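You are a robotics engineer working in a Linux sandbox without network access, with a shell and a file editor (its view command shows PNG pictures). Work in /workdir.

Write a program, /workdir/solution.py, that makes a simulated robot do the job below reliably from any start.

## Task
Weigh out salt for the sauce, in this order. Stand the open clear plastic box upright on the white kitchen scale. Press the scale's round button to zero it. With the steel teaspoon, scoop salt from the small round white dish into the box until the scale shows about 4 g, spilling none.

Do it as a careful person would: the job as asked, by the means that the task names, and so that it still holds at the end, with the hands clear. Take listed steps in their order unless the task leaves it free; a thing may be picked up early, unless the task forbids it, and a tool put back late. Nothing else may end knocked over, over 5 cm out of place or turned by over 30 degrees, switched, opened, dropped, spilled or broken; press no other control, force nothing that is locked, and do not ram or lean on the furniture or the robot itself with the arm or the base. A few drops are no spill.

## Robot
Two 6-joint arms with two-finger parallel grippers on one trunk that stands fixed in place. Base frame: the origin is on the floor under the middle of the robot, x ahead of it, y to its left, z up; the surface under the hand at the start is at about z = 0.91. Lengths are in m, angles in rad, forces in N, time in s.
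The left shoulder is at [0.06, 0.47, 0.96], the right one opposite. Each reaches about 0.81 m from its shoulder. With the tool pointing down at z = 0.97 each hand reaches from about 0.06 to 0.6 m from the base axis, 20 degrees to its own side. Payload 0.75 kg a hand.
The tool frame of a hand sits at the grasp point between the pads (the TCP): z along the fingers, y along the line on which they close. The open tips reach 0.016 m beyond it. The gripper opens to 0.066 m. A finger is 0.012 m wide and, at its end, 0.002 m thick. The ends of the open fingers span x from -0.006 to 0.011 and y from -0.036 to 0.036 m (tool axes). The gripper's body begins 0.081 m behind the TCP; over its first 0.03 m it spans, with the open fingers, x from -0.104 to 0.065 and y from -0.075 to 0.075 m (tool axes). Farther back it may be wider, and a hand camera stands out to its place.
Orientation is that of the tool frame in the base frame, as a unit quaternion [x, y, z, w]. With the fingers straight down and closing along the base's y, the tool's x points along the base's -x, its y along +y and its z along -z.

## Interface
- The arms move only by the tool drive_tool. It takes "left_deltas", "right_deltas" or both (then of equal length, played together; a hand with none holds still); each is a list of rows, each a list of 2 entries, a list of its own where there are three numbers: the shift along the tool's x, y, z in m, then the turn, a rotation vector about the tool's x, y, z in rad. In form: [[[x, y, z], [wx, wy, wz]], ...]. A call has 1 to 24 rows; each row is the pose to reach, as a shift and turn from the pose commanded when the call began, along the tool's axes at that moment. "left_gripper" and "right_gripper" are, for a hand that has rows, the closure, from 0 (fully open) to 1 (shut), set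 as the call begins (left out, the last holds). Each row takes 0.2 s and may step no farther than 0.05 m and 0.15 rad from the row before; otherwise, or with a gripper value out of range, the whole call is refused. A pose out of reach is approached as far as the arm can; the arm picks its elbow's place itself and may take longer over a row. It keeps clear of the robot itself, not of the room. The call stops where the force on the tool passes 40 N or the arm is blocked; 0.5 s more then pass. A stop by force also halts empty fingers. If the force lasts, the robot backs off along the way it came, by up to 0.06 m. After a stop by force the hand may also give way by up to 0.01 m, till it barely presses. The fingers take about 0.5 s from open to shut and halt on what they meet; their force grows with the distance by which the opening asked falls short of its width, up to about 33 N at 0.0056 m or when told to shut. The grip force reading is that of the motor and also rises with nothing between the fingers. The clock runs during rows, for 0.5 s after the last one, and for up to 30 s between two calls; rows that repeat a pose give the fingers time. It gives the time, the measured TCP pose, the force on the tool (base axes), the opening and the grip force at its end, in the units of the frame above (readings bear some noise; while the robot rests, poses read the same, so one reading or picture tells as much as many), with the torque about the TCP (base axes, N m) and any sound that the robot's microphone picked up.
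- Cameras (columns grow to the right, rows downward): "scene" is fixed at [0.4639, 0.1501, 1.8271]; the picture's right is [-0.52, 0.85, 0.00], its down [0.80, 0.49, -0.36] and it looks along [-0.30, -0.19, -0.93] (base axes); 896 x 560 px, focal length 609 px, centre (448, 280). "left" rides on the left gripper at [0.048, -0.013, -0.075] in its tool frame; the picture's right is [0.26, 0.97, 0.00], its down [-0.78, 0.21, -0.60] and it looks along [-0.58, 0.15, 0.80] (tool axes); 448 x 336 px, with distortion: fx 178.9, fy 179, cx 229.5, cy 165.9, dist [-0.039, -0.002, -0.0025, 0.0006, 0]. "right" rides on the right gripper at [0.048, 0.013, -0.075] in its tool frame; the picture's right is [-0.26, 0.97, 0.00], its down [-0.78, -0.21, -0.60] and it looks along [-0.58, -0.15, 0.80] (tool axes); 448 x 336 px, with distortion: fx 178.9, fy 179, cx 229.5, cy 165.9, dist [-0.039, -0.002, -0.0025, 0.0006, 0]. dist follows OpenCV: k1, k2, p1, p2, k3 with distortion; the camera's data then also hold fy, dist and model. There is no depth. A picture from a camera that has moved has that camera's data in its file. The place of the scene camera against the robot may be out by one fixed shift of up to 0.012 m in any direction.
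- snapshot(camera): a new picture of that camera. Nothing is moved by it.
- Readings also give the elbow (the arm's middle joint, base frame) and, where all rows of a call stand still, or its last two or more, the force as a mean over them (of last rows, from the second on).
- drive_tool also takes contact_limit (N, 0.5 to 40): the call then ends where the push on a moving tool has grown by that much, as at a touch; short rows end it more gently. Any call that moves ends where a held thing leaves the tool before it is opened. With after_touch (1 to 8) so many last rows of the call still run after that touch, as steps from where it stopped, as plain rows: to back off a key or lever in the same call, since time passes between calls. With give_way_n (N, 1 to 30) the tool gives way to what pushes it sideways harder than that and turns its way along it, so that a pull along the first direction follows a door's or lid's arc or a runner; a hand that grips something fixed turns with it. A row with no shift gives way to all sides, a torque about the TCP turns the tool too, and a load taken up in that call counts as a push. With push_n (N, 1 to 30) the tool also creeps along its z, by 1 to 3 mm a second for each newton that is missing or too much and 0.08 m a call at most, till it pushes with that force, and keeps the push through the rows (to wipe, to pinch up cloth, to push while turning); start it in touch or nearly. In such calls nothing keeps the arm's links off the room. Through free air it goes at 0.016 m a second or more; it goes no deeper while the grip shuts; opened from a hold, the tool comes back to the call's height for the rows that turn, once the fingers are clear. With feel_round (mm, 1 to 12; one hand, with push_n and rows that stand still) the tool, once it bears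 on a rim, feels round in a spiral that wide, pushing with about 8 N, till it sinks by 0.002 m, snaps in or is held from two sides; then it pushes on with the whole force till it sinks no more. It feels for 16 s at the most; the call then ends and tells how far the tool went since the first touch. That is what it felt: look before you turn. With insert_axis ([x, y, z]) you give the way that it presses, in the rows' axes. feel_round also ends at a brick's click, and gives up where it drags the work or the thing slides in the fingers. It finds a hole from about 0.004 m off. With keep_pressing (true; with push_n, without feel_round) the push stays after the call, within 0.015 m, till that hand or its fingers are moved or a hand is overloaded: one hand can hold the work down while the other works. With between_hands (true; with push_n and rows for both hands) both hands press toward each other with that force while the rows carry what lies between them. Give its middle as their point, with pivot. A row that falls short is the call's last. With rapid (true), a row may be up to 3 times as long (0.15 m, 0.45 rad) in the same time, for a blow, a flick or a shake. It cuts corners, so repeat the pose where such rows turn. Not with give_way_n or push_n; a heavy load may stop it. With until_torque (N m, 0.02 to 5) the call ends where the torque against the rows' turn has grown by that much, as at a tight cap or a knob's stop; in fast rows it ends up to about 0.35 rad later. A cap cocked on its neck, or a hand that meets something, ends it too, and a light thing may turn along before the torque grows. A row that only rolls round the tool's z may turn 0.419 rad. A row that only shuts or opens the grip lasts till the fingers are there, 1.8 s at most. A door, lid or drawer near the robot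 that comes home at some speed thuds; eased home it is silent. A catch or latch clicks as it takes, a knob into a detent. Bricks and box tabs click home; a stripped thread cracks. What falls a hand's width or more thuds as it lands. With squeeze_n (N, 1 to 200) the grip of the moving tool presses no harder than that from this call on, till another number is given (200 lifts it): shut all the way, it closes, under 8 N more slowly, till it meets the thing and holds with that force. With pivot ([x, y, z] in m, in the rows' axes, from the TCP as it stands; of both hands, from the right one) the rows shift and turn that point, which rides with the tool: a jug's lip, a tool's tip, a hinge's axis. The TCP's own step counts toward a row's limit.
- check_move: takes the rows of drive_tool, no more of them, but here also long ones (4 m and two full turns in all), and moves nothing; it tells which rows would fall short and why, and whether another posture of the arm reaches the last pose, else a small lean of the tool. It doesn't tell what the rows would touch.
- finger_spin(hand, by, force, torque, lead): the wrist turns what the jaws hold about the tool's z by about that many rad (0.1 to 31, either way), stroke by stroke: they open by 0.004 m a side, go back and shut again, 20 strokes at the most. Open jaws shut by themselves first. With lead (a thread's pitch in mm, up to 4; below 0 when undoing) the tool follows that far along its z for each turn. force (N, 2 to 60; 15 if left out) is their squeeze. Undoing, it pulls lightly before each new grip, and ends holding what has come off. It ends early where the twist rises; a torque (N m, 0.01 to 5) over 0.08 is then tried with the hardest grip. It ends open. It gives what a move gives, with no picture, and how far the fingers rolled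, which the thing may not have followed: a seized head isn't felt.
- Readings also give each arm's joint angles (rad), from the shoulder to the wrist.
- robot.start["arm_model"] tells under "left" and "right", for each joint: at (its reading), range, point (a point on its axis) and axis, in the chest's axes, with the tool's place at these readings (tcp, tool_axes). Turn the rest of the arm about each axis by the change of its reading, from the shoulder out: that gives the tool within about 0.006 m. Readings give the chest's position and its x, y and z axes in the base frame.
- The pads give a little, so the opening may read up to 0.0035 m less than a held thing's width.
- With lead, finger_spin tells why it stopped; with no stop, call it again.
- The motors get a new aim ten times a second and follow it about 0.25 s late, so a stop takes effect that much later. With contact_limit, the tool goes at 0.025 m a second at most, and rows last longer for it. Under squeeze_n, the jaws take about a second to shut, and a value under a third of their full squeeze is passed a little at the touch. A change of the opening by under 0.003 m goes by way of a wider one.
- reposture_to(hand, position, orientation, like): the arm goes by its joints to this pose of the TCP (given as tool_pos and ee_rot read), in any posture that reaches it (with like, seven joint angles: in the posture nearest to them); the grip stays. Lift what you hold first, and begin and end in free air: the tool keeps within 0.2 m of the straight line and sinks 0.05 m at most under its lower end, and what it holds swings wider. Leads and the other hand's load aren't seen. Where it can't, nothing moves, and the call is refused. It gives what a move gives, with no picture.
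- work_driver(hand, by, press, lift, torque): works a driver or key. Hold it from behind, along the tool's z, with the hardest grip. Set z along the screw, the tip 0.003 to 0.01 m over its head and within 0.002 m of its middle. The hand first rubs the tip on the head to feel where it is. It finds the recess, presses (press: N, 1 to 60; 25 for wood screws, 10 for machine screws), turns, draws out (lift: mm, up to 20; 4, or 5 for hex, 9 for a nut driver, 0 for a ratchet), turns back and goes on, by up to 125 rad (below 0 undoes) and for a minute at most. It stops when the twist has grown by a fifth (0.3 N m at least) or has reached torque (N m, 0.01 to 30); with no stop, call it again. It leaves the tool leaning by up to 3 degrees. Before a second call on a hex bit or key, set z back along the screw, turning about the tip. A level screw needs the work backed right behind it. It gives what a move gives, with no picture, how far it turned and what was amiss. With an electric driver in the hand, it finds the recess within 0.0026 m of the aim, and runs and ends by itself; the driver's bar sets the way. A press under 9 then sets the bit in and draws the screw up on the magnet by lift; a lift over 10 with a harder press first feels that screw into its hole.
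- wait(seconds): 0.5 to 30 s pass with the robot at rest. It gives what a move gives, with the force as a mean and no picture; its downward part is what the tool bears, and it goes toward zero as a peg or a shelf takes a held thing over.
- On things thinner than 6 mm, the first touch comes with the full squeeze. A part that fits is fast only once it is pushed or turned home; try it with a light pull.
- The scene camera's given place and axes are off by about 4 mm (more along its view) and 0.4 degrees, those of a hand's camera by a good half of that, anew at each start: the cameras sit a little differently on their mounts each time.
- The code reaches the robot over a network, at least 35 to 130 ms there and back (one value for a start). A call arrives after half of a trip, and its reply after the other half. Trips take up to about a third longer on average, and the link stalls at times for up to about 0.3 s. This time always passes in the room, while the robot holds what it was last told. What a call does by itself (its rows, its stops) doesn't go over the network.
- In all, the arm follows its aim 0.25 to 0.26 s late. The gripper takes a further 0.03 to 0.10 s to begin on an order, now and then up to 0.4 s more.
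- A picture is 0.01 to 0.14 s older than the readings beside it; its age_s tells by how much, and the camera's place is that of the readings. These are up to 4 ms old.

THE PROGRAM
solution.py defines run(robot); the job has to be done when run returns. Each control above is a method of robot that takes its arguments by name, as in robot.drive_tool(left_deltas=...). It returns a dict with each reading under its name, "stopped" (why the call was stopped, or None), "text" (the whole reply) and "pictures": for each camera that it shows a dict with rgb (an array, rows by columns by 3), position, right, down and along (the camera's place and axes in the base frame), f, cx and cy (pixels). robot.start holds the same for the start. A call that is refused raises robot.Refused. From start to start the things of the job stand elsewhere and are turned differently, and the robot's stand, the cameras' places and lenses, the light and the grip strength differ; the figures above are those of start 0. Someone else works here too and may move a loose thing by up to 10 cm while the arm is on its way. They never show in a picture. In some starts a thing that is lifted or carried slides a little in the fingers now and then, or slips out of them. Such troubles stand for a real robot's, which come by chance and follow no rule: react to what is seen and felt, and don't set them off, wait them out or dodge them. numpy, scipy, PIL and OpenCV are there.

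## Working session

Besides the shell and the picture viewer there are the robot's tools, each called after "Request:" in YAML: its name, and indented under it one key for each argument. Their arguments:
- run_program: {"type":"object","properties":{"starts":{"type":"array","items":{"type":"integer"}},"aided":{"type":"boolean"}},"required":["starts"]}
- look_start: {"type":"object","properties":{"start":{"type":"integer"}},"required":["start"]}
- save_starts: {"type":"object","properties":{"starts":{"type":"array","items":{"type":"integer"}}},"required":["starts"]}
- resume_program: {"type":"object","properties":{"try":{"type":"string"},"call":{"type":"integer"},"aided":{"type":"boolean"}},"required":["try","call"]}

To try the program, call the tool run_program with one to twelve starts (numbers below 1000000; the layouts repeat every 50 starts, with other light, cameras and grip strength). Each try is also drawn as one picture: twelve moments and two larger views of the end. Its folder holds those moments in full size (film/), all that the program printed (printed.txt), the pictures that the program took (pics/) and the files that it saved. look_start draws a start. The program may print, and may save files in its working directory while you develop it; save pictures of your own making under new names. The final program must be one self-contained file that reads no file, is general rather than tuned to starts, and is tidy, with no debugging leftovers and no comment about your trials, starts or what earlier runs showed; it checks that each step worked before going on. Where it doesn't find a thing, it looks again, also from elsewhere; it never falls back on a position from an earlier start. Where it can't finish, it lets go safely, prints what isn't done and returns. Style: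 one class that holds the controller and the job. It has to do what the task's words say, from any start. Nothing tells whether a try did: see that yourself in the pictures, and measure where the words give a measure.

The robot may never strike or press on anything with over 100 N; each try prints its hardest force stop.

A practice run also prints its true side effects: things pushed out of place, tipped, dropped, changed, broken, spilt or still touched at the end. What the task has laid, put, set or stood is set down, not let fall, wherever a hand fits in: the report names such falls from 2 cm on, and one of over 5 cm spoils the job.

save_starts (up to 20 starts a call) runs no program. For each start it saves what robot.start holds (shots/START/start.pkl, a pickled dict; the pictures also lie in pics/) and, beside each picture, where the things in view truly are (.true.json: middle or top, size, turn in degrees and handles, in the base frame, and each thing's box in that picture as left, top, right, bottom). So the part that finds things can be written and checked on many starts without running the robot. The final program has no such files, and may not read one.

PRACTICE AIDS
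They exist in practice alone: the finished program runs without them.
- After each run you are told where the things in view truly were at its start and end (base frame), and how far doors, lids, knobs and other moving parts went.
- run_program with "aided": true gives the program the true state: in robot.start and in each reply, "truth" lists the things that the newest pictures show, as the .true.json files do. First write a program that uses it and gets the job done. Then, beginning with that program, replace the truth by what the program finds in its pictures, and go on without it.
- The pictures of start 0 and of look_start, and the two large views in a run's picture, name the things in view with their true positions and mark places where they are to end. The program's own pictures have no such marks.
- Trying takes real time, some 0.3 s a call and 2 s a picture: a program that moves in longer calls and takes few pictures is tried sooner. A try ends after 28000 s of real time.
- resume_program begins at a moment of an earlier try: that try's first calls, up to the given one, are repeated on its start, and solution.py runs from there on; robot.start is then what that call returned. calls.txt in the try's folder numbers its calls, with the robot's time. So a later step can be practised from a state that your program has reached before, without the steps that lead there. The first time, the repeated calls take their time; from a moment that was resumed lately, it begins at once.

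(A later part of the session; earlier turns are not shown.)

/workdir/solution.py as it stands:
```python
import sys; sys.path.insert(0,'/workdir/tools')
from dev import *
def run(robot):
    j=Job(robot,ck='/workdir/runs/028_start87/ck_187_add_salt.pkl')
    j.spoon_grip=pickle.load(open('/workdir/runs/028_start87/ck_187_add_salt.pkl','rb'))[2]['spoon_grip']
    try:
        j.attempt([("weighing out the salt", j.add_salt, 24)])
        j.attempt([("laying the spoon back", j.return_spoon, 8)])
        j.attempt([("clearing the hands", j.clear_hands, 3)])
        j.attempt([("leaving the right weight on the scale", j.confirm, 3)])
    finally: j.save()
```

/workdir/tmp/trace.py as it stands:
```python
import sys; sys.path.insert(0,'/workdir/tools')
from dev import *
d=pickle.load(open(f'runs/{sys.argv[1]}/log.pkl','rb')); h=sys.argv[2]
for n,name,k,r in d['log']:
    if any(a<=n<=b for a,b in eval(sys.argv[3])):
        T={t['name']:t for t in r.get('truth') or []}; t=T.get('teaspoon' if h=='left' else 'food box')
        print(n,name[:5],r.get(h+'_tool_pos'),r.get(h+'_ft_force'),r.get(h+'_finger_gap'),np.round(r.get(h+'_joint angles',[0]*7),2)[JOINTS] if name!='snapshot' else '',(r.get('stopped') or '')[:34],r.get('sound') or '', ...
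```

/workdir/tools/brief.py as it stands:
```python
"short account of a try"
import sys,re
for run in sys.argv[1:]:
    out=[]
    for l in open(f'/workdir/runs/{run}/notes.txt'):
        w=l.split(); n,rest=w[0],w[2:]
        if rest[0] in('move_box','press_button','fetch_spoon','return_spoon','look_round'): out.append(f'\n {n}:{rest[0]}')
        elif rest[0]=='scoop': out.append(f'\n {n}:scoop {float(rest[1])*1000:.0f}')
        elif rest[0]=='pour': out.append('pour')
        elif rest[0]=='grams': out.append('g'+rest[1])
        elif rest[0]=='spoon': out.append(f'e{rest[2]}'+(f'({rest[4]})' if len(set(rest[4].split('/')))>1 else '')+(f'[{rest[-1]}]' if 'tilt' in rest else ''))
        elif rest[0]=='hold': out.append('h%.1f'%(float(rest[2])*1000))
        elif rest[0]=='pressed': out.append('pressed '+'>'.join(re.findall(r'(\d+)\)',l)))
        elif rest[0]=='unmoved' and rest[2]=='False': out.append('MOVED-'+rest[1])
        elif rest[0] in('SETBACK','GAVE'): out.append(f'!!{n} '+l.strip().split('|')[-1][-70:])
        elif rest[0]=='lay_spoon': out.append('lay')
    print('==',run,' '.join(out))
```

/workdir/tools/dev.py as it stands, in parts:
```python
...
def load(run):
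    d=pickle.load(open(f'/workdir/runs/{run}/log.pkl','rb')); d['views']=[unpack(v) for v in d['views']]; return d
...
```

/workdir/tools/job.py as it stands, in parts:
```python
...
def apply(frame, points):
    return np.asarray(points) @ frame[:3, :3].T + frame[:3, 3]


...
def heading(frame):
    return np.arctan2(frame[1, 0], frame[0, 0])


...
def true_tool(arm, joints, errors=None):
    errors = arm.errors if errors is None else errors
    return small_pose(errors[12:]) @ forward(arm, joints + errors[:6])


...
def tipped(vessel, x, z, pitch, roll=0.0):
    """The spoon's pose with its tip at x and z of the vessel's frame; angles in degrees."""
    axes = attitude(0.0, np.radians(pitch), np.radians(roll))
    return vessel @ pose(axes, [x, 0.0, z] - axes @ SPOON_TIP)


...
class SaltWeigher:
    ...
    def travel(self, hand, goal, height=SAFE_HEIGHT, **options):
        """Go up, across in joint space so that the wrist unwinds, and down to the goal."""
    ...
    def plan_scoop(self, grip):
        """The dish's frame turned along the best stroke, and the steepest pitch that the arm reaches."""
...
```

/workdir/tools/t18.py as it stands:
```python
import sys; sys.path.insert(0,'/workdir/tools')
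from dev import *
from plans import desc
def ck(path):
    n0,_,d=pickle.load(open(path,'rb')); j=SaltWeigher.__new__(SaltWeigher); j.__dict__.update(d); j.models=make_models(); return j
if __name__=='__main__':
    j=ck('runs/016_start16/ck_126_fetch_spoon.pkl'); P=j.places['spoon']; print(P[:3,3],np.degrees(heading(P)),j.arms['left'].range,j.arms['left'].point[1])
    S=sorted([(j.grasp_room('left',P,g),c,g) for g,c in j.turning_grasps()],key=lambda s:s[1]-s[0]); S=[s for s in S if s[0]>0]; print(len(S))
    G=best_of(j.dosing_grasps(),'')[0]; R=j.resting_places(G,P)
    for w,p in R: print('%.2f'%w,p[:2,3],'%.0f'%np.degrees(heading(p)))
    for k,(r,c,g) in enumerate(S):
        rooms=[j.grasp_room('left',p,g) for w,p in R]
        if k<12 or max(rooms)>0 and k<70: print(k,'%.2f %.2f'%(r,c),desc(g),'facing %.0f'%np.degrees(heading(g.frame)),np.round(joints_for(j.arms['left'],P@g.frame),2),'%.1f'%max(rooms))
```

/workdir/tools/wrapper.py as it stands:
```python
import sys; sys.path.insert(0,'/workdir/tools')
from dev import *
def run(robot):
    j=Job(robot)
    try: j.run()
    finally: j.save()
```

View /workdir/runs/029_start87/film.png

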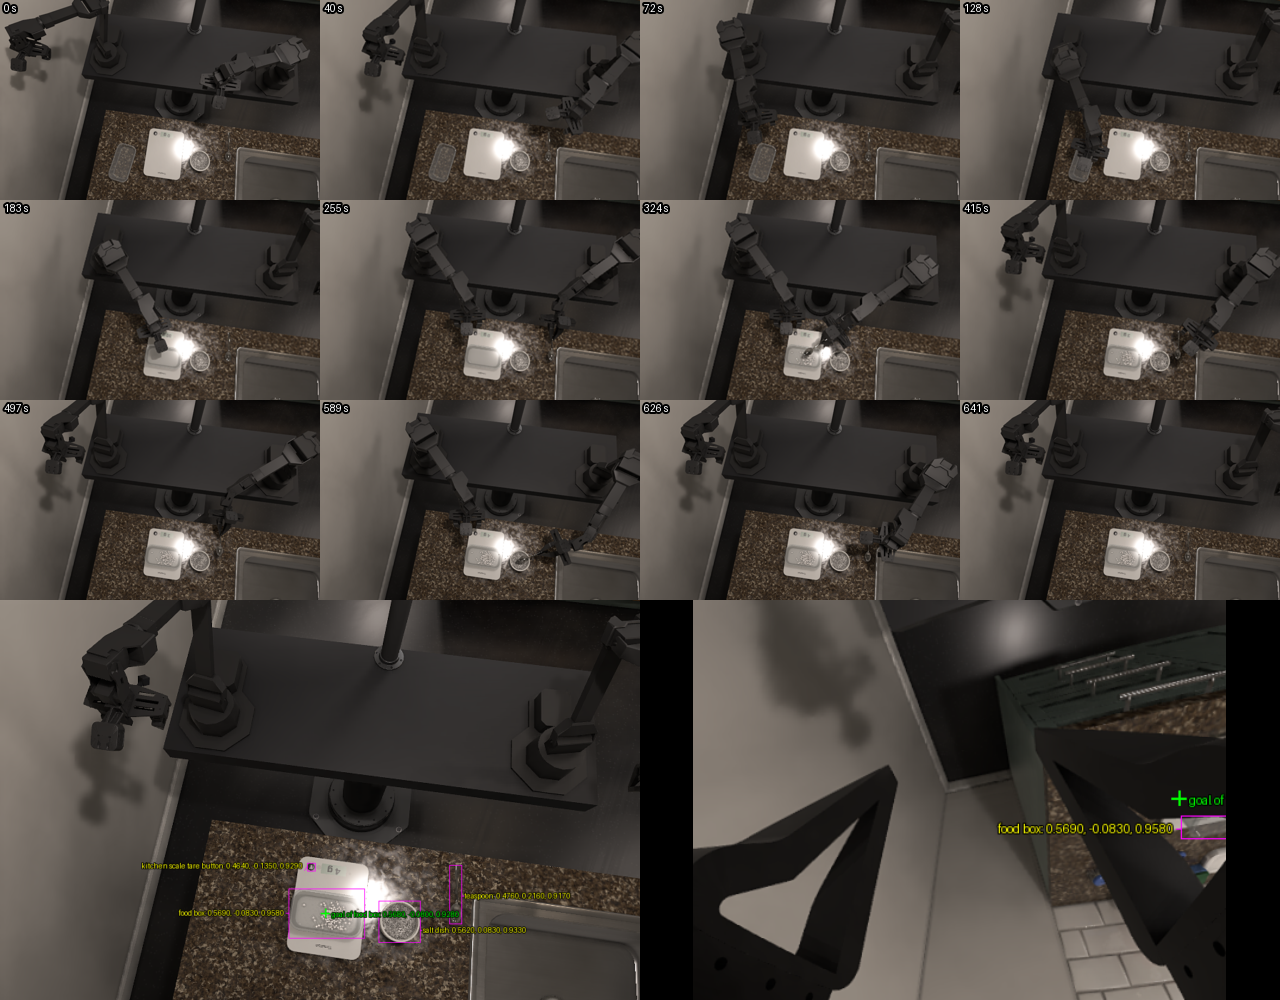

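```bash
cd /workdir; cp tools/wrapper.py solution.py; ls runs | sed 's/.*start//' | sort -n | uniq | tr '\n' ' '; df -h /workdir | tail -1; du -sh runs
```

```text
0 1 2 3 4 6 7 8 9 10 12 13 16 17 18 19 20 23 25 26 28 29 30 31 34 35 36 37 38 39 40 41 42 43 44 45 46 50 52 53 56 58 62 66 68 70 73 76 79 87 104 111 121 127 137 155 164 172 182 187 209 215 224 233 237 250 251 256 259 264 267 268 280 282 284 303 308 310 312 316 319 320 323 325 326 328 331 403 417 418 431 445 /dev/vda        252G   25G   57G  31% /
24G	runs
```

Request:
run_program:
  starts: [1000,1001,1002,1003,1004,1005,1006,1007,1008,1009,1010,1011]

```text
start 1000: the program ran to its end; ended at 782 s after 435 calls; force stops 0; side effects: none; picture: runs/030_start1000/film.png
truly, at the start (base frame, m): food box middle [0.308, -0.23, 0.94], turned 69.0 degrees; kitchen scale pan top [0.418, -0.03, 0.928], turned -90.0 degrees; kitchen scale tare button middle [0.314, -0.085, 0.929], slid to -0.0 (shut 0.0, open 0.002); teaspoon middle [0.357, 0.225, 0.917], turned 169.0 degrees; salt dish middle [0.341, 0.123, 0.933], turned 97.0 degrees; kitchen scale middle [0.4, -0.03, 0.919], turned -90.0 degrees; top sink unit drawer middle [0.475, -0.08, 0.788], slid to 0.0 (shut 0.0, open 0.475); dish brush middle [0.648, -0.13, 0.93], turned -85.0 degrees
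truly, at the end (base frame, m): food box middle [0.418, -0.03, 0.958], turned 90.0 degrees; kitchen scale pan top [0.418, -0.03, 0.928], turned -90.0 degrees; kitchen scale tare button middle [0.314, -0.085, 0.929], slid to -0.0 (shut 0.0, open 0.002); teaspoon middle [0.356, 0.225, 0.917], turned 170.0 degrees; salt dish middle [0.341, 0.123, 0.933], turned 97.0 degrees
truly, parts that move: kitchen scale tare button slides from 0 (shut) to 2 (open) mm: -0 at the start, -0 to 1.3 on the way, -0 at the end; top sink unit drawer slides from 0 (shut) to 475 (open) mm: 0 at the start, 0 to 0 on the way, 0 at the end; tap lever turns from 0 (shut) to 40 (open) degrees: 0 at the start, 0 to 0 on the way, 0 at the end; tap spout turns from 0 (shut) to 60 (open) degrees: 0 at the start, 0 to 0 on the way, 0 at the end; second sink unit drawer slides from 0 (shut) to 475 (open) mm: 0 at the start, 0 to 0 on the way, 0 at the end
Trying again: the spoon was moved
Trying again: the left arm was stopped: stopped in row 9 (left hand): the held thing left the tool; the commanded pose is now the measured one
Trying again: the spoon was moved
Trying again: the left arm was stopped: stopped in row 7 (left hand): the held thing left the tool; the commanded pose is now the measured one
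Trying again: the left arm was stopped: stopped in row 7 (left hand): the held thing left the tool; the commanded pose is now the measured one
The scale shows 4 g.

start 1001: the program ran to its end; ended at 588 s after 333 calls; force stops 0; side effects: none; picture: runs/030_start1001/film.png
truly, at the start (base frame, m): food box middle [0.329, -0.247, 0.94], turned -155.0 degrees; kitchen scale pan top [0.418, -0.03, 0.928], turned -90.0 degrees; kitchen scale tare button middle [0.314, -0.085, 0.929], slid to -0.0 (shut 0.0, open 0.002); teaspoon middle [0.46, 0.264, 0.918], turned -143.0 degrees; salt dish middle [0.278, 0.141, 0.933], turned -74.0 degrees; kitchen scale middle [0.4, -0.03, 0.919], turned -90.0 degrees; top sink unit drawer middle [0.475, -0.08, 0.788], slid to 0.0 (shut 0.0, open 0.475); dish brush middle [0.648, -0.13, 0.93], turned -85.0 degrees
truly, at the end (base frame, m): food box middle [0.418, -0.027, 0.958], turned -90.0 degrees; kitchen scale pan top [0.418, -0.03, 0.928], turned -90.0 degrees; kitchen scale tare button middle [0.314, -0.085, 0.929], slid to -0.0 (shut 0.0, open 0.002); teaspoon middle [0.471, 0.271, 0.918], turned -142.0 degrees; salt dish middle [0.278, 0.141, 0.933], turned -74.0 degrees
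truly, parts that move: kitchen scale tare button slides from 0 (shut) to 2 (open) mm: -0 at the start, -0 to 1.7 on the way, -0 at the end; top sink unit drawer slides from 0 (shut) to 475 (open) mm: 0 at the start, 0 to 0 on the way, 0 at the end; tap spout turns from 0 (shut) to 60 (open) degrees: 0 at the start, 0 to 0 on the way, 0 at the end; tap lever turns from 0 (shut) to 40 (open) degrees: 0 at the start, 0 to 0 on the way, 0 at the end; second sink unit drawer slides from 0 (shut) to 475 (open) mm: 0 at the start, 0 to 0 on the way, 0 at the end
Trying again: the spoon was moved
The scale shows 4 g.

start 1002: the program ran to its end; ended at 536 s after 294 calls; force stops 0; side effects: none; picture: runs/030_start1002/film.png
truly, at the start (base frame, m): food box middle [0.452, -0.254, 0.94], turned -134.0 degrees; kitchen scale pan top [0.418, -0.03, 0.928], turned -90.0 degrees; kitchen scale tare button middle [0.314, -0.085, 0.929], slid to -0.0 (shut 0.0, open 0.002); teaspoon middle [0.379, 0.26, 0.917], turned -148.0 degrees; salt dish middle [0.394, 0.129, 0.933], turned 70.0 degrees; kitchen scale middle [0.4, -0.03, 0.919], turned -90.0 degrees; top sink unit drawer middle [0.475, -0.08, 0.788], slid to 0.0 (shut 0.0, open 0.475); dish brush middle [0.648, -0.13, 0.93], turned -85.0 degrees
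truly, at the end (base frame, m): food box middle [0.416, -0.026, 0.958], turned -90.0 degrees; kitchen scale pan top [0.418, -0.03, 0.928], turned -90.0 degrees; kitchen scale tare button middle [0.314, -0.085, 0.929], slid to -0.0 (shut 0.0, open 0.002); teaspoon middle [0.319, 0.248, 0.917], turned -153.0 degrees; salt dish middle [0.394, 0.129, 0.933], turned 70.0 degrees
truly, parts that move: kitchen scale tare button slides from 0 (shut) to 2 (open) mm: -0 at the start, -0 to 1.5 on the way, -0 at the end; top sink unit drawer slides from 0 (shut) to 475 (open) mm: 0 at the start, 0 to 0 on the way, 0 at the end; tap lever turns from 0 (shut) to 40 (open) degrees: 0 at the start, 0 to 0 on the way, 0 at the end; tap spout turns from 0 (shut) to 60 (open) degrees: 0 at the start, 0 to 0 on the way, 0 at the end
Trying again: the spoon was moved
The scale shows 4 g.

start 1003: the program ran to its end; ended at 622 s after 337 calls; force stops 0; side effects: none; picture: runs/030_start1003/film.png
truly, at the start (base frame, m): food box middle [0.57, -0.244, 0.94], turned 130.0 degrees; kitchen scale pan top [0.518, -0.03, 0.928], turned -90.0 degrees; kitchen scale tare button middle [0.414, -0.085, 0.929], slid to -0.0 (shut 0.0, open 0.002); teaspoon middle [0.619, 0.24, 0.917], turned 76.0 degrees; salt dish middle [0.52, 0.12, 0.933], turned 80.0 degrees; kitchen scale middle [0.5, -0.03, 0.919], turned -90.0 degrees
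truly, at the end (base frame, m): food box middle [0.508, -0.031, 0.958], turned 101.0 degrees; kitchen scale pan top [0.518, -0.03, 0.928], turned -90.0 degrees; kitchen scale tare button middle [0.414, -0.085, 0.929], slid to -0.0 (shut 0.0, open 0.002); teaspoon middle [0.617, 0.238, 0.917], turned 78.0 degrees; salt dish middle [0.52, 0.12, 0.933], turned 80.0 degrees
truly, parts that move: kitchen scale tare button slides from 0 (shut) to 2 (open) mm: -0 at the start, -0 to 2 on the way, -0 at the end; top sink unit drawer slides from 0 (shut) to 475 (open) mm: 0 at the start, 0 to 0 on the way, 0 at the end; tap spout turns from 0 (shut) to 60 (open) degrees: 0 at the start, 0 to 0 on the way, 0 at the end; tap lever turns from 0 (shut) to 40 (open) degrees: 0 at the start, 0 to 0 on the way, 0 at the end
Trying again: the box was moved
The scale shows 4 g.

start 1004: the program ran to its end; ended at 480 s after 249 calls; force stops 0; side effects: none; picture: runs/030_start1004/film.png
truly, at the start (base frame, m): food box middle [0.332, -0.204, 0.94], turned -4.0 degrees; kitchen scale pan top [0.418, -0.03, 0.928], turned -90.0 degrees; kitchen scale tare button middle [0.314, -0.085, 0.929], slid to -0.0 (shut 0.0, open 0.002); teaspoon middle [0.292, 0.24, 0.917], turned 42.0 degrees; salt dish middle [0.415, 0.118, 0.933], turned 84.0 degrees; kitchen scale middle [0.4, -0.03, 0.919], turned -90.0 degrees; top sink unit drawer middle [0.475, -0.08, 0.788], slid to 0.0 (shut 0.0, open 0.475); dish brush middle [0.648, -0.13, 0.93], turned -85.0 degrees
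truly, at the end (base frame, m): food box middle [0.417, -0.026, 0.958], turned -90.0 degrees; kitchen scale pan top [0.418, -0.03, 0.928], turned -90.0 degrees; kitchen scale tare button middle [0.314, -0.085, 0.929], slid to -0.0 (shut 0.0, open 0.002); teaspoon middle [0.292, 0.238, 0.917], turned 41.0 degrees; salt dish middle [0.415, 0.118, 0.933], turned 84.0 degrees
truly, parts that move: kitchen scale tare button slides from 0 (shut) to 2 (open) mm: -0 at the start, -0 to 1 on the way, -0 at the end; top sink unit drawer slides from 0 (shut) to 475 (open) mm: 0 at the start, 0 to 0 on the way, 0 at the end; tap spout turns from 0 (shut) to 60 (open) degrees: 0 at the start, 0 to 0 on the way, 0 at the end; tap lever turns from 0 (shut) to 40 (open) degrees: 0 at the start, 0 to 0 on the way, 0 at the end
The scale shows 4 g.

start 1005: the program ran to its end; ended at 436 s after 232 calls; force stops 0; side effects: none; picture: runs/030_start1005/film.png
truly, at the start (base frame, m): food box middle [0.502, -0.255, 0.94], turned -63.0 degrees; kitchen scale pan top [0.418, -0.03, 0.928], turned -90.0 degrees; kitchen scale tare button middle [0.314, -0.085, 0.929], slid to -0.0 (shut 0.0, open 0.002); teaspoon middle [0.317, 0.237, 0.917], turned 17.0 degrees; salt dish middle [0.286, 0.121, 0.933], turned 172.0 degrees; kitchen scale middle [0.4, -0.03, 0.919], turned -90.0 degrees; top sink unit drawer middle [0.475, -0.08, 0.788], slid to 0.0 (shut 0.0, open 0.475)
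truly, at the end (base frame, m): food box middle [0.417, -0.031, 0.958], turned -90.0 degrees; kitchen scale pan top [0.418, -0.03, 0.928], turned -90.0 degrees; kitchen scale tare button middle [0.314, -0.085, 0.929], slid to -0.0 (shut 0.0, open 0.002); teaspoon middle [0.317, 0.237, 0.917], turned 17.0 degrees; salt dish middle [0.286, 0.121, 0.933], turned 172.0 degrees
truly, parts that move: kitchen scale tare button slides from 0 (shut) to 2 (open) mm: -0 at the start, -0 to 1.3 on the way, -0 at the end; top sink unit drawer slides from 0 (shut) to 475 (open) mm: 0 at the start, 0 to 0 on the way, 0 at the end; tap lever turns from 0 (shut) to 40 (open) degrees: 0 at the start, 0 to 0 on the way, 0 at the end; tap spout turns from 0 (shut) to 60 (open) degrees: 0 at the start, 0 to 0 on the way, 0 at the end; second sink unit drawer slides from 0 (shut) to 475 (open) mm: 0 at the start, 0 to 0 on the way, 0 at the end
The scale shows 4 g.

start 1006: the program ran to its end; ended at 698 s after 320 calls; force stops 0; side effects: none; picture: runs/030_start1006/film.png
truly, at the start (base frame, m): food box middle [0.453, -0.277, 0.94], turned -31.0 degrees; kitchen scale pan top [0.418, -0.03, 0.928], turned -90.0 degrees; kitchen scale tare button middle [0.314, -0.085, 0.929], slid to -0.0 (shut 0.0, open 0.002); teaspoon middle [0.291, 0.149, 0.917], turned 110.0 degrees; salt dish middle [0.387, 0.142, 0.933], turned 88.0 degrees; kitchen scale middle [0.4, -0.03, 0.919], turned -90.0 degrees; top sink unit drawer middle [0.475, -0.08, 0.788], slid to 0.0 (shut 0.0, open 0.475); dish brush middle [0.648, -0.13, 0.93], turned -85.0 degrees
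truly, at the end (base frame, m): food box middle [0.418, -0.031, 0.958], turned -90.0 degrees; kitchen scale pan top [0.418, -0.03, 0.928], turned -90.0 degrees; kitchen scale tare button middle [0.314, -0.085, 0.929], slid to -0.0 (shut 0.0, open 0.002); teaspoon middle [0.164, 0.043, 0.053], turned -79.0 degrees; salt dish middle [0.387, 0.142, 0.933], turned 88.0 degrees
truly, parts that move: kitchen scale tare button slides from 0 (shut) to 2 (open) mm: -0 at the start, -0 to 2 on the way, -0 at the end; top sink unit drawer slides from 0 (shut) to 475 (open) mm: 0 at the start, 0 to 0 on the way, 0 at the end; tap lever turns from 0 (shut) to 40 (open) degrees: 0 at the start, 0 to 0 on the way, 0 at the end; tap spout turns from 0 (shut) to 60 (open) degrees: 0 at the start, 0 to 0 on the way, 0 at the end
Trying again: the left arm was stopped: stopped in row 20 (left hand): the held thing left the tool; the commanded pose is now the measured one
Not done (the spoon isn't to be seen): weighing out the salt
Not done (the spoon isn't to be seen): laying the spoon back
Not done (it shows 0 g): leaving the right weight on the scale

start 1007: the program ran to its end; ended at 591 s after 330 calls; force stops 0; side effects: none; picture: runs/030_start1007/film.png
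truly, at the start (base frame, m): food box middle [0.501, -0.15, 0.94], turned 172.0 degrees; kitchen scale pan top [0.418, 0.02, 0.928], turned -90.0 degrees; kitchen scale tare button middle [0.314, -0.035, 0.929], slid to -0.0 (shut 0.0, open 0.002); teaspoon middle [0.32, 0.275, 0.917], turned 172.0 degrees; salt dish middle [0.266, 0.173, 0.933], turned -174.0 degrees; kitchen scale middle [0.4, 0.02, 0.919], turned -90.0 degrees; top sink unit drawer middle [0.475, -0.03, 0.788], slid to 0.0 (shut 0.0, open 0.475)
truly, at the end (base frame, m): food box middle [0.418, 0.018, 0.958], turned -89.0 degrees; kitchen scale pan top [0.418, 0.02, 0.928], turned -90.0 degrees; kitchen scale tare button middle [0.314, -0.035, 0.929], slid to -0.0 (shut 0.0, open 0.002); teaspoon middle [0.321, 0.275, 0.917], turned 172.0 degrees; salt dish middle [0.266, 0.173, 0.933], turned -174.0 degrees
truly, parts that move: kitchen scale tare button slides from 0 (shut) to 2 (open) mm: -0 at the start, -0 to 1.7 on the way, -0 at the end; top sink unit drawer slides from 0 (shut) to 475 (open) mm: 0 at the start, 0 to 0 on the way, 0 at the end; tap lever turns from 0 (shut) to 40 (open) degrees: 0 at the start, 0 to 0 on the way, 0 at the end; second sink unit drawer slides from 0 (shut) to 475 (open) mm: 0 at the start, 0 to 0 on the way, 0 at the end
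The scale shows 4 g.

start 1008: the program ran to its end; ended at 717 s after 406 calls; force stops 0; side effects: none; picture: runs/030_start1008/film.png
truly, at the start (base frame, m): food box middle [0.484, -0.222, 0.94], turned 178.0 degrees; kitchen scale pan top [0.468, -0.03, 0.928], turned -90.0 degrees; kitchen scale tare button middle [0.364, -0.085, 0.929], slid to -0.0 (shut 0.0, open 0.002); teaspoon middle [0.55, 0.167, 0.917], turned 114.0 degrees; salt dish middle [0.366, 0.192, 0.933], turned 92.0 degrees; kitchen scale middle [0.45, -0.03, 0.919], turned -90.0 degrees
truly, at the end (base frame, m): food box middle [0.468, -0.03, 0.958], turned -89.0 degrees; kitchen scale pan top [0.468, -0.03, 0.928], turned -90.0 degrees; kitchen scale tare button middle [0.364, -0.085, 0.929], slid to -0.0 (shut 0.0, open 0.002); teaspoon middle [0.469, 0.213, 0.917], turned 117.0 degrees; salt dish middle [0.366, 0.192, 0.933], turned 92.0 degrees
truly, parts that move: kitchen scale tare button slides from 0 (shut) to 2 (open) mm: -0 at the start, -0 to 1.5 on the way, -0 at the end; top sink unit drawer slides from 0 (shut) to 475 (open) mm: 0 at the start, 0 to 0 on the way, 0 at the end; tap lever turns from 0 (shut) to 40 (open) degrees: 0 at the start, 0 to 0 on the way, 0 at the end; second sink unit drawer slides from 0 (shut) to 475 (open) mm: 0 at the start, 0 to 0 on the way, 0 at the end
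Trying again: the spoon was moved
The scale shows 4 g.

start 1009: the program ran to its end; ended at 611 s after 320 calls; force stops 0; side effects: none; picture: runs/030_start1009/film.png
truly, at the start (base frame, m): food box middle [0.404, -0.255, 0.94], turned -29.0 degrees; kitchen scale pan top [0.418, -0.03, 0.928], turned -90.0 degrees; kitchen scale tare button middle [0.314, -0.085, 0.929], slid to -0.0 (shut 0.0, open 0.002); teaspoon middle [0.291, 0.196, 0.917], turned 93.0 degrees; salt dish middle [0.49, 0.124, 0.933], turned 165.0 degrees; kitchen scale middle [0.4, -0.03, 0.919], turned -90.0 degrees; top sink unit drawer middle [0.475, -0.08, 0.788], slid to 0.0 (shut 0.0, open 0.475); dish brush middle [0.648, -0.13, 0.93], turned -85.0 degrees
truly, at the end (base frame, m): food box middle [0.418, -0.031, 0.958], turned -91.0 degrees; kitchen scale pan top [0.418, -0.03, 0.928], turned -90.0 degrees; kitchen scale tare button middle [0.314, -0.085, 0.929], slid to -0.0 (shut 0.0, open 0.002); teaspoon middle [0.364, 0.151, 0.917], turned 85.0 degrees; salt dish middle [0.49, 0.124, 0.933], turned 165.0 degrees
truly, parts that move: kitchen scale tare button slides from 0 (shut) to 2 (open) mm: -0 at the start, -0 to 2 on the way, -0 at the end; top sink unit drawer slides from 0 (shut) to 475 (open) mm: 0 at the start, 0 to 0 on the way, 0 at the end; tap spout turns from 0 (shut) to 60 (open) degrees: 0 at the start, 0 to 0 on the way, 0 at the end; tap lever turns from 0 (shut) to 40 (open) degrees: 0 at the start, 0 to 0 on the way, 0 at the end
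Trying again: the spoon was moved
Trying again: the left arm was stopped: stopped in row 7 (left hand): the held thing left the tool; the commanded pose is now the measured one
The scale shows 4 g.

start 1010: the program ran to its end; ended at 822 s after 462 calls; force stops 0; side effects: none; picture: runs/030_start1010/film.png
truly, at the start (base frame, m): food box middle [0.346, -0.278, 0.94], turned -154.0 degrees; kitchen scale pan top [0.418, -0.03, 0.928], turned -90.0 degrees; kitchen scale tare button middle [0.314, -0.085, 0.929], slid to -0.0 (shut 0.0, open 0.002); teaspoon middle [0.419, 0.22, 0.917], turned 70.0 degrees; salt dish middle [0.272, 0.142, 0.933], turned 93.0 degrees; kitchen scale middle [0.4, -0.03, 0.919], turned -90.0 degrees; dish brush middle [0.648, -0.13, 0.93], turned -85.0 degrees; top sink unit drawer middle [0.475, -0.08, 0.788], slid to 0.0 (shut 0.0, open 0.475)
truly, at the end (base frame, m): food box middle [0.418, -0.028, 0.958], turned -90.0 degrees; kitchen scale pan top [0.418, -0.03, 0.928], turned -90.0 degrees; kitchen scale tare button middle [0.314, -0.085, 0.929], slid to -0.0 (shut 0.0, open 0.002); teaspoon middle [0.424, 0.153, 0.917], turned 68.0 degrees; salt dish middle [0.272, 0.142, 0.933], turned 93.0 degrees
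truly, parts that move: kitchen scale tare button slides from 0 (shut) to 2 (open) mm: -0 at the start, -0 to 1 on the way, -0 at the end; top sink unit drawer slides from 0 (shut) to 475 (open) mm: 0 at the start, 0 to 0 on the way, 0 at the end; tap lever turns from 0 (shut) to 40 (open) degrees: 0 at the start, 0 to 0 on the way, 0 at the end; tap spout turns from 0 (shut) to 60 (open) degrees: 0 at the start, 0 to 0 on the way, 0 at the end; second sink unit drawer slides from 0 (shut) to 475 (open) mm: 0 at the start, 0 to 0 on the way, 0 at the end
Trying again: the spoon was moved
Trying again: the left arm was stopped: stopped in row 7 (left hand): the held thing left the tool; the commanded pose is now the measured one
Trying again: the spoon doesn't reach into the dish
The scale shows 4 g.

start 1011: the program ran to its end; ended at 528 s after 283 calls; force stops 0; side effects: none; picture: runs/030_start1011/film.png
truly, at the start (base frame, m): food box middle [0.301, -0.232, 0.94], turned 37.0 degrees; kitchen scale pan top [0.418, -0.03, 0.928], turned -90.0 degrees; kitchen scale tare button middle [0.314, -0.085, 0.929], slid to -0.0 (shut 0.0, open 0.002); teaspoon middle [0.316, 0.216, 0.917], turned 106.0 degrees; salt dish middle [0.447, 0.135, 0.933], turned -89.0 degrees; kitchen scale middle [0.4, -0.03, 0.919], turned -90.0 degrees; top sink unit drawer middle [0.475, -0.08, 0.788], slid to 0.0 (shut 0.0, open 0.475); dish brush middle [0.648, -0.13, 0.93], turned -85.0 degrees
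truly, at the end (base frame, m): food box middle [0.417, -0.028, 0.958], turned 90.0 degrees; kitchen scale pan top [0.418, -0.03, 0.928], turned -90.0 degrees; kitchen scale tare button middle [0.314, -0.085, 0.929], slid to -0.0 (shut 0.0, open 0.002); teaspoon middle [0.316, 0.214, 0.917], turned 107.0 degrees; salt dish middle [0.447, 0.135, 0.933], turned -89.0 degrees
truly, parts that move: kitchen scale tare button slides from 0 (shut) to 2 (open) mm: -0 at the start, -0 to 1.1 on the way, -0 at the end; top sink unit drawer slides from 0 (shut) to 475 (open) mm: 0 at the start, 0 to 0 on the way, 0 at the end; tap spout turns from 0 (shut) to 60 (open) degrees: 0 at the start, 0 to 0 on the way, 0 at the end; tap lever turns from 0 (shut) to 40 (open) degrees: 0 at the start, 0 to 0 on the way, 0 at the end; second sink unit drawer slides from 0 (shut) to 475 (open) mm: 0 at the start, 0 to 0 on the way, 0 at the end
The scale shows 4 g.
```

```bash
cd /workdir; python3 tools/brief.py 030_start1006 030_start1000 030_start1009 030_start1010 030_start1003 2>&1 | cut -c1-420; cat tmp/slips.py
```

```text
== 030_start1006 
 33:move_box h2.5 h2.4 h2.4 g80 
 69:press_button g0 g0 g0 
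 94:fetch_spoon pressed  h6.3 h6.3 lay h6.1 
 123:fetch_spoon pressed  h6.6 h6.6 g0 g0 
 152:scoop 15 !!153 e held thing left the tool; the commanded pose is now the measured one g0 g0 
 166:fetch_spoon 
 179:look_round !!230  LookupError: the spoon isn't to be seen !!230  LookupError: the spoon isn't to be seen 
 230:return_spoon 
 254:look_round !!312  LookupError: the spoon isn't to be seen g0 g0 !!320  LookupError: it shows 0 g
== 030_start1000 
 33:move_box h2.5 h2.5 h2.7 g80 
 72:press_button g0 g0 g0 
 93:fetch_spoon pressed  h6.5 h6.5 lay h6.5 
 122:fetch_spoon MOVED-spoon !!134  RuntimeError: the spoon was moved 
 135:fetch_spoon pressed  h6.8 h6.8 g0 g0 
 166:scoop 15 !!167 e held thing left the tool; the commanded pose is now the measured one g0 g0 
 178:fetch_spoon MOVED-spoon !!197  RuntimeError: the spoon was moved 
 198:fetch_spoon pressed  h6.6 h6.6 lay h6.6 
 224:fetch_spoon pressed  h6.7 !!249 e held thing left the tool; the commanded pose is now the measured one 
 251:fetch_spoon pressed  h6.5 !!274 e held thing left the tool; the commanded pose is now the measured one 
 276:fetch_spoon pressed  h6.8 h6.7 g0 g0 
 304:scoop 15 e1.5(6.7/6.8) e0.9(6.7/6.8) e-2.1(6.7/6.8) e-1.5(6.7/6.8) pour g0 e-1.2(6.7/6.8) g0 g0 g0 g0 g0 g0 g3 g3 g3 g3 g3 g3 
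 349:scoop 12 e-4.8(6.1/6.8) e-4.8(6.1/6.8) e-5.1(6.1/6.8) e-5.7(6.1/6.8) pour g3 e-4.8(6.1/6.8) g4 g4 g4 
 381:return_spoon lay h5.7 pressed  h6.3 h6.3 lay h6.3 
 420:return_spoon g4 g4
== 030_start1009 
 33:move_box h2.8 h2.6 h2.6 g80 
 71:press_button g0 g0 g0 
 92:fetch_spoon MOVED-spoon !!103  RuntimeError: the spoon was moved 
 104:fetch_spoon pressed  h6.6 h6.6 lay h6.1 
 138:fetch_spoon pressed  h6.6 h6.5 g0 g0 
 163:scoop 15 e0.8(6.5/6.6) e2.0(6.5/6.6) e-4.0(6.4/6.6) e-4.0(6.4/6.6) pour g0 e-4.9(6.4/6.6) g2 g2 g2 g2 g2 g3 g3 g3 g3 g3 g3 g3 
 210:scoop 12 e-4.3(6.4/6.6) e-3.4(6.4/6.6) e-7.0(6.4/6.6) e-6.7(6.4/6.6) pour g3 e-8.8(6.3/6.6) g4 g4 g4 
 243:return_spoon lay h6.2 pressed  h6.4 !!275 e held thing left the tool; the commanded pose is now the measured one 
 277:return_spoon pressed  h6.3 h6.3 lay h6.3 
 305:return_spoon g4 g4
== 030_start1010 
 33:move_box h3.0 h2.7 h2.5 g80 
 71:press_button g0 g0 g0 
 93:fetch_spoon MOVED-spoon !!104  RuntimeError: the spoon was moved 
 105:fetch_spoon pressed  h6.3 h6.3 lay h6.3 
 141:fetch_spoon pressed  h6.4 h6.4 g0 g0 
 168:scoop 15 !!169 e held thing left the tool; the commanded pose is now the measured one g0 g0 
 181:fetch_spoon pressed  h6.7 h6.7 g0 g0 
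 210:scoop 15 e0.8 e1.7 e-3.7(6.5/6.7) e-4.3(6.5/6.7) pour g0 e-3.4(6.5/6.7) g0 g0 g0 g0 g0 g0 g0 g0 g0 g0 g0 g0 
 256:scoop 16 e-7.9(5.7/6.7) e-7.6(5.7/6.7) !!263  RuntimeError: the spoon doesn't reach into the dish g0 g0 
 275:fetch_spoon lay h5.7 pressed  h6.6 h6.6 g0 g0 
 314:scoop 16 e0.8 e1.4 e-0.7 e-1.3 pour g0 e-0.4 g2 g2 g2 g2 g2 g2 g3 g3 g3 g3 g3 g3 
 360:scoop 12 e0.2(6.5/6.6) e0.8(6.5/6.6) e-1.0(6.5/6.6) e-1.0(6.5/6.6) pour g3 e-1.0(6.5/6.6) g3 g3 g3 g3 g3 g3 g4 g4 g4 
 407:return_spoon lay h6.5 pressed  h6.5 h6.5 lay h6.5 
 447:return_spoon g4 g4
== 030_start1003 
 33:move_box MOVED-box !!51  RuntimeError: the box was moved 
 52:move_box h6.9 h5.9 h5.8 g80 
 101:press_button g0 g0 g0 
 123:fetch_spoon pressed  h1.8 h1.8 lay h1.5 
 158:fetch_spoon pressed  h6.6 h6.6 g0 g0 
 188:scoop 15 e0.8 e1.7 e1.4 e-0.1(6.5/6.6) pour g0 e-0.4(6.5/6.6) g0 g0 g0 g0 g0 g2 g2 g2 g2 g2 g2 g2 
 235:scoop 13 e-0.1(6.5/6.6) e0.8(6.5/6.6) e-0.7(6.5/6.6) e-0.1(6.5/6.6) pour g2 e-0.1(6.5/6.6) g3 g3 g3 g3 g3 g3 g3 g3 g4 g4 g4 
 283:return_spoon lay h6.5 pressed  h6.0 h6.0 lay h6.0 
 325:return_spoon g4 g4
import sys,os; sys.path.insert(0,'/workdir/tools')
from dev import *
for run in sorted(os.listdir('runs')):
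    if not os.path.exists(f'runs/{run}/log.pkl') or run<'012': continue
    try: L=pickle.load(open(f'runs/{run}/log.pkl','rb'))['log']
    except Exception as e: continue
    for i,(n,name,k,r) in enumerate(L):
        if r.get('stopped') and 'left the tool' in r['stopped'] and 'left hand' in r['stopped']:
            T=[t for _,_,_,q in L[i:i+3] for t in q.get('truth') or [] if t['name']=='teaspoon']
            if not T: continue
            R=Rotation.from_quat(r['left_ee_rot']).as_matrix(); h=unit((R[:,2]-R[:,0])*[1,1,0]); d=np.array(T[-1]['centre'])-r['left_tool_pos']
            print(run,n,'h %.0f'%((r['left_tool_pos'][2]-.91)*1e3),'along %.0f across %.0f'%(d@h*1e3,np.cross(h,d)[2]*1e3),'z',T[-1]['centre'][2],'tilt',T[-1].get('tilt'))
```

View /workdir/runs/030_start1006/film.png

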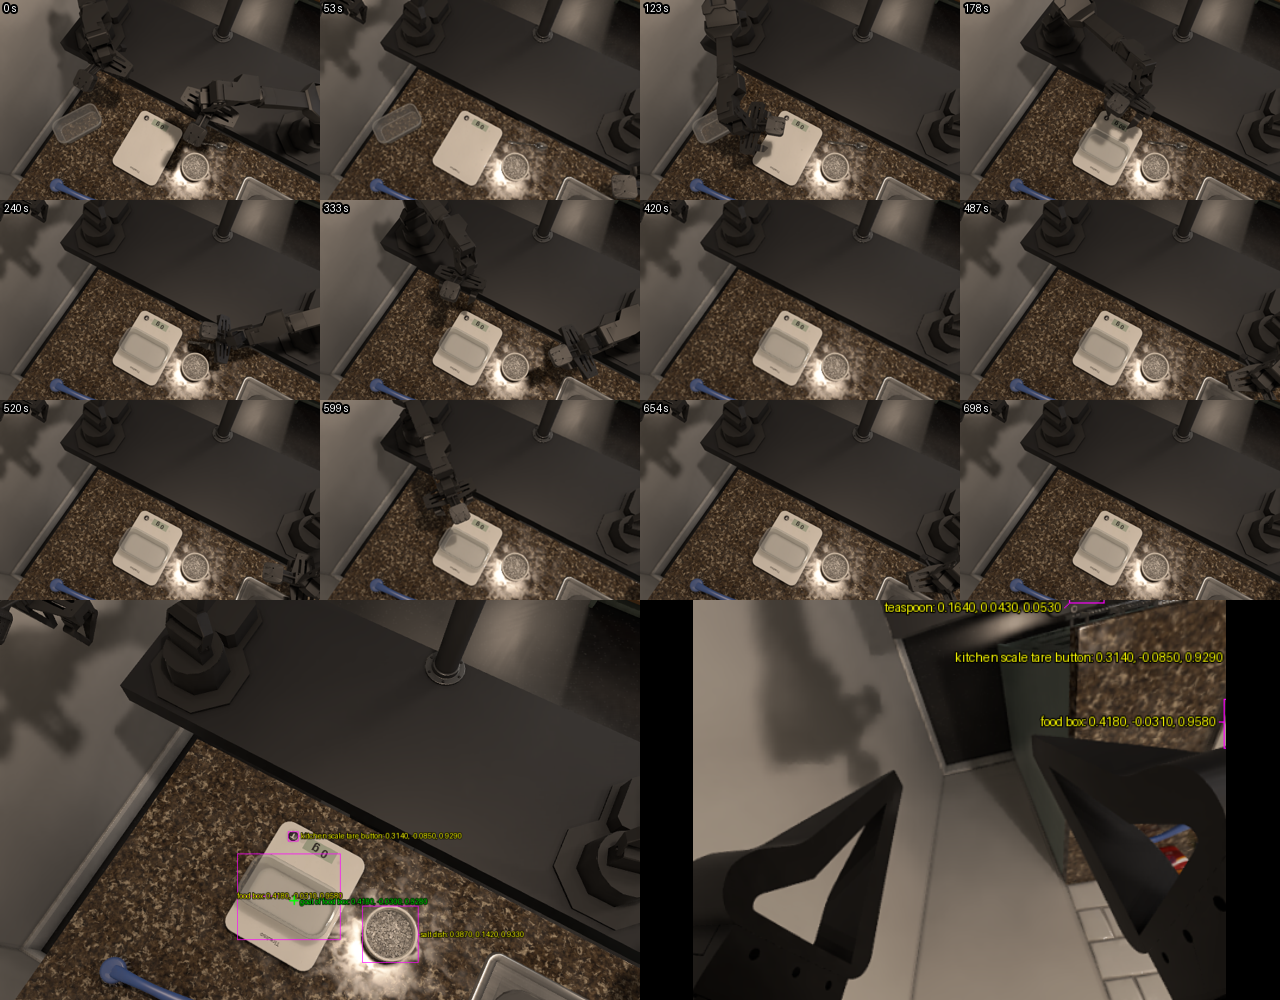

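```bash
cd /workdir; python3 tmp/trace.py 030_start1006 left "[(140,157)]" | grep -v snaps; for r in 1000 1009 1010; do python3 - <<E
import sys; sys.path.insert(0,'/workdir/tools')
from dev import *
L=pickle.load(open('runs/030_start$r/log.pkl','rb'))['log']
for n,name,k,r in L:
    if r.get('stopped'): print($r,n,r['left_tool_pos'],r['stopped'][:40],r.get('sound'))
E
done; grep -n "fit spoon" runs/030_start1000/notes.txt | cut -c1-120 | head -40; grep -n "fit spoon" runs/030_start1006/notes.txt | cut -c1-120 | head -12
```

```text
140 drive [0.2789, 0.2537, 0.937] [-1.2, -2.1, 2.4] 0.0 [ 1.24 -0.23  2.52 -1.15  0.85  1.96]   None
141 drive [0.2776, 0.2549, 0.9509] [0.4, -2.6, 0.6] 0.0 [ 1.24 -0.27  2.49 -1.08  0.88  1.88]   None
142 drive [0.3069, 0.2548, 0.953] [0.0, -2.0, -3.6] 0.0299 [ 1.12 -0.24  2.44 -1.09  0.81  1.78]   None
143 drive [0.306, 0.2542, 0.9396] [3.2, -0.8, -0.2] 0.0299 [ 1.12 -0.2   2.47 -1.15  0.78  1.87]   None
144 drive [0.3053, 0.2535, 0.9341] [-7.0, 0.8, 0.1] 0.0299 [ 1.13 -0.19  2.48 -1.18  0.77  1.9 ]   None
145 drive [0.3064, 0.2552, 0.9346] [-3.1, 4.6, 1.3] 0.0066 [ 1.12 -0.19  2.48 -1.18  0.77  1.9 ]   None
147 drive [0.3074, 0.2573, 0.9858] [-0.2, -5.2, -0.2] 0.0066 [ 1.12 -0.31  2.38 -1.    0.88  1.65]   None
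149 drive [0.3072, 0.2575, 0.9855] [2.1, -5.0, -1.4] 0.0066 [ 1.12 -0.31  2.39 -1.    0.88  1.65]   None
150 drive [0.3072, 0.2575, 0.9855] [1.9, -4.5, -2.1] 0.0066 [ 1.12 -0.31  2.39 -1.    0.88  1.65]   None
153 drive [0.3257, 0.2453, 1.0429] [8.2, -8.4, 3.8] 0.0001 [ 0.76 -0.27  1.96 -0.12  1.08  0.06] stopped in row 20 (left hand): the  None
154 drive [0.3251, 0.2461, 1.0423] [9.0, -7.1, 3.7] 0.0203 [ 0.77 -0.27  1.96 -0.13  1.08  0.07]   None
155 drive [0.3248, 0.2463, 1.0419] [8.8, -5.5, 2.3] 0.0203 [ 0.77 -0.27  1.97 -0.13  1.08  0.07]   None
157 drive [0.3249, 0.2465, 1.0418] [6.7, -5.1, 2.3] 0.0203 [ 0.77 -0.27  1.97 -0.13  1.08  0.07]   None
1000 167 [0.3594, 0.2183, 1.0254] stopped in row 9 (left hand): the held t None
1000 249 [0.4528, 0.2317, 0.9726] stopped in row 7 (left hand): the held t None
1000 274 [0.4536, 0.2393, 0.9752] stopped in row 7 (left hand): the held t None
1009 275 [0.3491, 0.1646, 0.9776] stopped in row 7 (left hand): the held t None
1010 169 [0.4246, 0.2005, 1.0003] stopped in row 7 (left hand): the held t None
6:  33   100s     fit spoon 0.42 score 0.88 seen 1.00 [0.3614 0.2253 0.91  ] 169 None
49:  98   220s     fit spoon 0.016 score 0.98 seen 1.00 [0.3618 0.2253 0.91  ] 169 None
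51: 103   230s     fit spoon 0.002 score 0.60 seen 1.00 [0.362  0.2237 0.91  ] 171 None
52: 103   230s     fit spoon 0.1 score 0.60 seen 1.00 [0.3634 0.2234 0.91  ] 171 None
65: 127   271s     fit spoon 0.016 score 0.97 seen 1.00 [0.4294 0.2001 0.91  ] -93 None
67: 134   281s     fit spoon 0.002 score 0.49 seen 1.00 [0.4305 0.1998 0.91  ] -91 None
68: 134   281s     fit spoon 0.1 score 0.73 seen 0.65 [0.4307 0.2404 0.91  ] 90 None
73: 140   293s     fit spoon 0.016 score 0.97 seen 1.00 [0.4295 0.2003 0.91  ] -93 None
75: 147   303s     fit spoon 0.002 score 0.61 seen 1.00 [0.4295 0.1965 0.91  ] -93 None
76: 147   303s     fit spoon 0.1 score 0.73 seen 0.65 [0.4309 0.2409 0.91  ] 90 None
105: 183   362s     fit spoon 0.016 score 0.25 seen 1.00 [0.411  0.1867 0.91  ] -80 None
106: 183   362s     fit spoon 0.016 score 0.25 seen 1.00 [0.411  0.1867 0.91  ] -80 None
107: 185   367s     fit spoon 0.42 score 0.76 seen 1.00 [0.3973 0.2648 0.91  ] -82 None
108: 190   376s     fit spoon 0.016 score 0.80 seen 1.00 [0.4004 0.2644 0.91  ] -85 None
110: 197   386s     fit spoon 0.002 score 0.37 seen 1.00 [0.4017 0.2533 0.91  ] -87 None
111: 197   386s     fit spoon 0.1 score 0.50 seen 0.88 [0.3983 0.2784 0.91  ] 98 None
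116: 203   398s     fit spoon 0.016 score 0.79 seen 1.00 [0.4004 0.2642 0.91  ] -86 None
118: 209   407s     fit spoon 0.002 score 0.38 seen 1.00 [0.4015 0.257  0.91  ] -86 None
119: 209   407s     fit spoon 0.1 score 0.54 seen 0.84 [0.3989 0.285  0.91  ] 96 None
132: 229   438s     fit spoon 0.016 score 0.94 seen 1.00 [0.4601 0.2005 0.91  ] -90 None
134: 236   448s     fit spoon 0.002 score 0.63 seen 1.00 [0.4601 0.1999 0.91  ] -90 None
135: 236   448s     fit spoon 0.1 score 0.63 seen 1.00 [0.4601 0.1999 0.91  ] -90 None
142: 256   481s     fit spoon 0.016 score 0.94 seen 1.00 [0.4614 0.209  0.91  ] -90 None
144: 262   490s     fit spoon 0.002 score 0.63 seen 1.00 [0.4625 0.2076 0.91  ] -88 None
145: 262   490s     fit spoon 0.1 score 0.63 seen 1.00 [0.4625 0.2076 0.91  ] -88 None
152: 281   521s     fit spoon 0.016 score 0.97 seen 1.00 [0.4624 0.2163 0.91  ] -90 None
154: 286   529s     fit spoon 0.002 score 0.68 seen 1.00 [0.4626 0.2135 0.91  ] -89 None
155: 286   529s     fit spoon 0.1 score 0.68 seen 1.00 [0.4626 0.2137 0.91  ] -89 None
251: 394   709s     fit spoon 0.016 score 0.96 seen 1.00 [0.431  0.2128 0.91  ] -93 None
253: 401   718s     fit spoon 0.002 score 0.94 seen 1.00 [0.4309 0.2119 0.91  ] -93 None
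254: 401   718s     fit spoon 0.1 score 0.94 seen 1.00 [0.4309 0.2119 0.91  ] -93 None
268: 426   763s     fit spoon 0.016 score 0.98 seen 1.00 [0.3607 0.2254 0.91  ] 170 None
6:  33   101s     fit spoon 0.42 score 0.93 seen 1.00 [0.2934 0.1466 0.91  ] 110 None
49:  99   230s     fit spoon 0.016 score 0.97 seen 1.00 [0.2937 0.146  0.91  ] 111 None
51: 104   239s     fit spoon 0.002 score 0.98 seen 0.47 [0.2939 0.145  0.91  ] 110 None
52: 104   239s     fit spoon 0.1 score 0.96 seen 0.50 [0.2938 0.1448 0.91  ] 111 None
65: 129   285s     fit spoon 0.016 score 0.95 seen 1.00 [0.3375 0.2604 0.91  ] -2 None
67: 135   297s     fit spoon 0.002 score 0.90 seen 1.00 [0.3381 0.2604 0.91  ] -2 None
68: 135   297s     fit spoon 0.1 score 0.90 seen 1.00 [0.3382 0.2604 0.91  ] -2 None
97: 171   361s     fit spoon 0.016 score 0.17 seen 1.00 [0.3454 0.2481 0.91  ] -14 None
98: 171   361s     fit spoon 0.016 score 0.23 seen 1.00 [0.3379 0.2523 0.91  ] -11 None
99: 173   366s     fit spoon 0.42 score 0.44 seen 1.00 [0.3256 0.375  0.91  ] -86 None
100: 178   375s     fit spoon 0.016 score 0.45 seen 1.00 [0.3206 0.3864 0.91  ] -90 None
101: 178   375s     fit spoon 0.016 score 0.46 seen 1.00 [0.3217 0.3594 0.91  ] -89 None
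```

```bash
cd /workdir; timeout 550 python3 tmp/slips.py
```

```text
014_start3 233 h 65 along 18 across -13 z 0.917 tilt 5
014_start3 390 h 44 along -9 across 17 z 0.917 tilt 18
015_start18 322 h 63 along -5 across 2 z 0.917 tilt 0
015_start25 179 h 140 along -51 across 15 z 0.918 tilt 13
015_start8 171 h 130 along 12 across 53 z 0.917 tilt 18
015_start8 256 h 69 along -9 across -8 z 0.917 tilt 13
016_start10 123 h 155 along -26 across -20 z 0.917 tilt 18
016_start28 120 h 67 along 18 across 5 z 0.917 tilt 13
020_start172 112 h 69 along 19 across -3 z 0.917 tilt 13
023_start111 161 h 72 along 7 across -5 z 0.917 tilt 18
027_start137 244 h 72 along 32 across 5 z 0.917 tilt 5
027_start37 404 h 153 along -42 across -6 z 0.917 tilt 18
027_start37 730 h 128 along -72 across 8 z 0.911 tilt 12
027_start37 909 h 50 along -90 across 160 z 0.007 tilt 5
027_start87 115 h 70 along 29 across 6 z 0.917 tilt 0
027_start87 580 h 135 along -459 across -178 z 0.007 tilt 18
028_start137 124 h 130 along -12 across 17 z 0.917 tilt 18
```

```bash
cd /workdir; ls runs/030_start1006/ck*; cat > tmp/q2.py <<'E'
import sys,glob; sys.path.insert(0,'/workdir/tools')
from t18 import *
def path(j,goal):
    got=[]
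    j.follow_joints=lambda hand,path,**k: got.extend(path)
    j.travel('left',goal@j.spoon_grip,height=LOW_HEIGHT)
    return got
j=ck(sys.argv[1])
dish,_=j.plan_scoop(j.spoon_grip)
print('dish',dish[:3,3],np.degrees(heading(dish)))
for pitch in (15,0):
    print('pitch',pitch)
    for i,q in enumerate(path(j,tipped(dish,.005,.09,pitch))):
        T=true_tool(j.arms['left'],q); S=T@inv(j.spoon_grip)
        if i%2==0: print(i,'tcp',np.round(T[:3,3]-[0,0,.91],3),'tip',np.round(apply(S,SPOON_TIP)-[0,0,.91],3),'head %.0f pitch %.0f roll %.0f'%(np.degrees(heading(S)),-np.degrees(np.arcsin(S[2,0])),np.degrees(np.arcsin(S[2,1]))),np.round(q,2))
E
python3 tmp/q2.py runs/030_start1006/ck_148_add_salt.pkl || true
```

```text
runs/030_start1006/ck_123_fetch_spoon.pkl
runs/030_start1006/ck_147_add_salt.pkl
runs/030_start1006/ck_155_add_salt.pkl
runs/030_start1006/ck_166_fetch_spoon.pkl
runs/030_start1006/ck_230_return_spoon.pkl
runs/030_start1006/ck_33_move_box.pkl
runs/030_start1006/ck_69_press_button.pkl
runs/030_start1006/ck_84_add_salt.pkl
runs/030_start1006/ck_94_fetch_spoon.pklTraceback (most recent call last):
  File "/workdir/tmp/q2.py", line 8, in <module>
    j=ck(sys.argv[1])
  File "/workdir/tools/t18.py", line 5, in ck
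    n0,_,d=pickle.load(open(path,'rb')); j=SaltWeigher.__new__(SaltWeigher); j.__dict__.update(d); j.models=make_models(); return j
                       ~~~~^^^^^^^^^^^
FileNotFoundError: [Errno 2] No such file or directory: 'runs/030_start1006/ck_148_add_salt.pkl'
```

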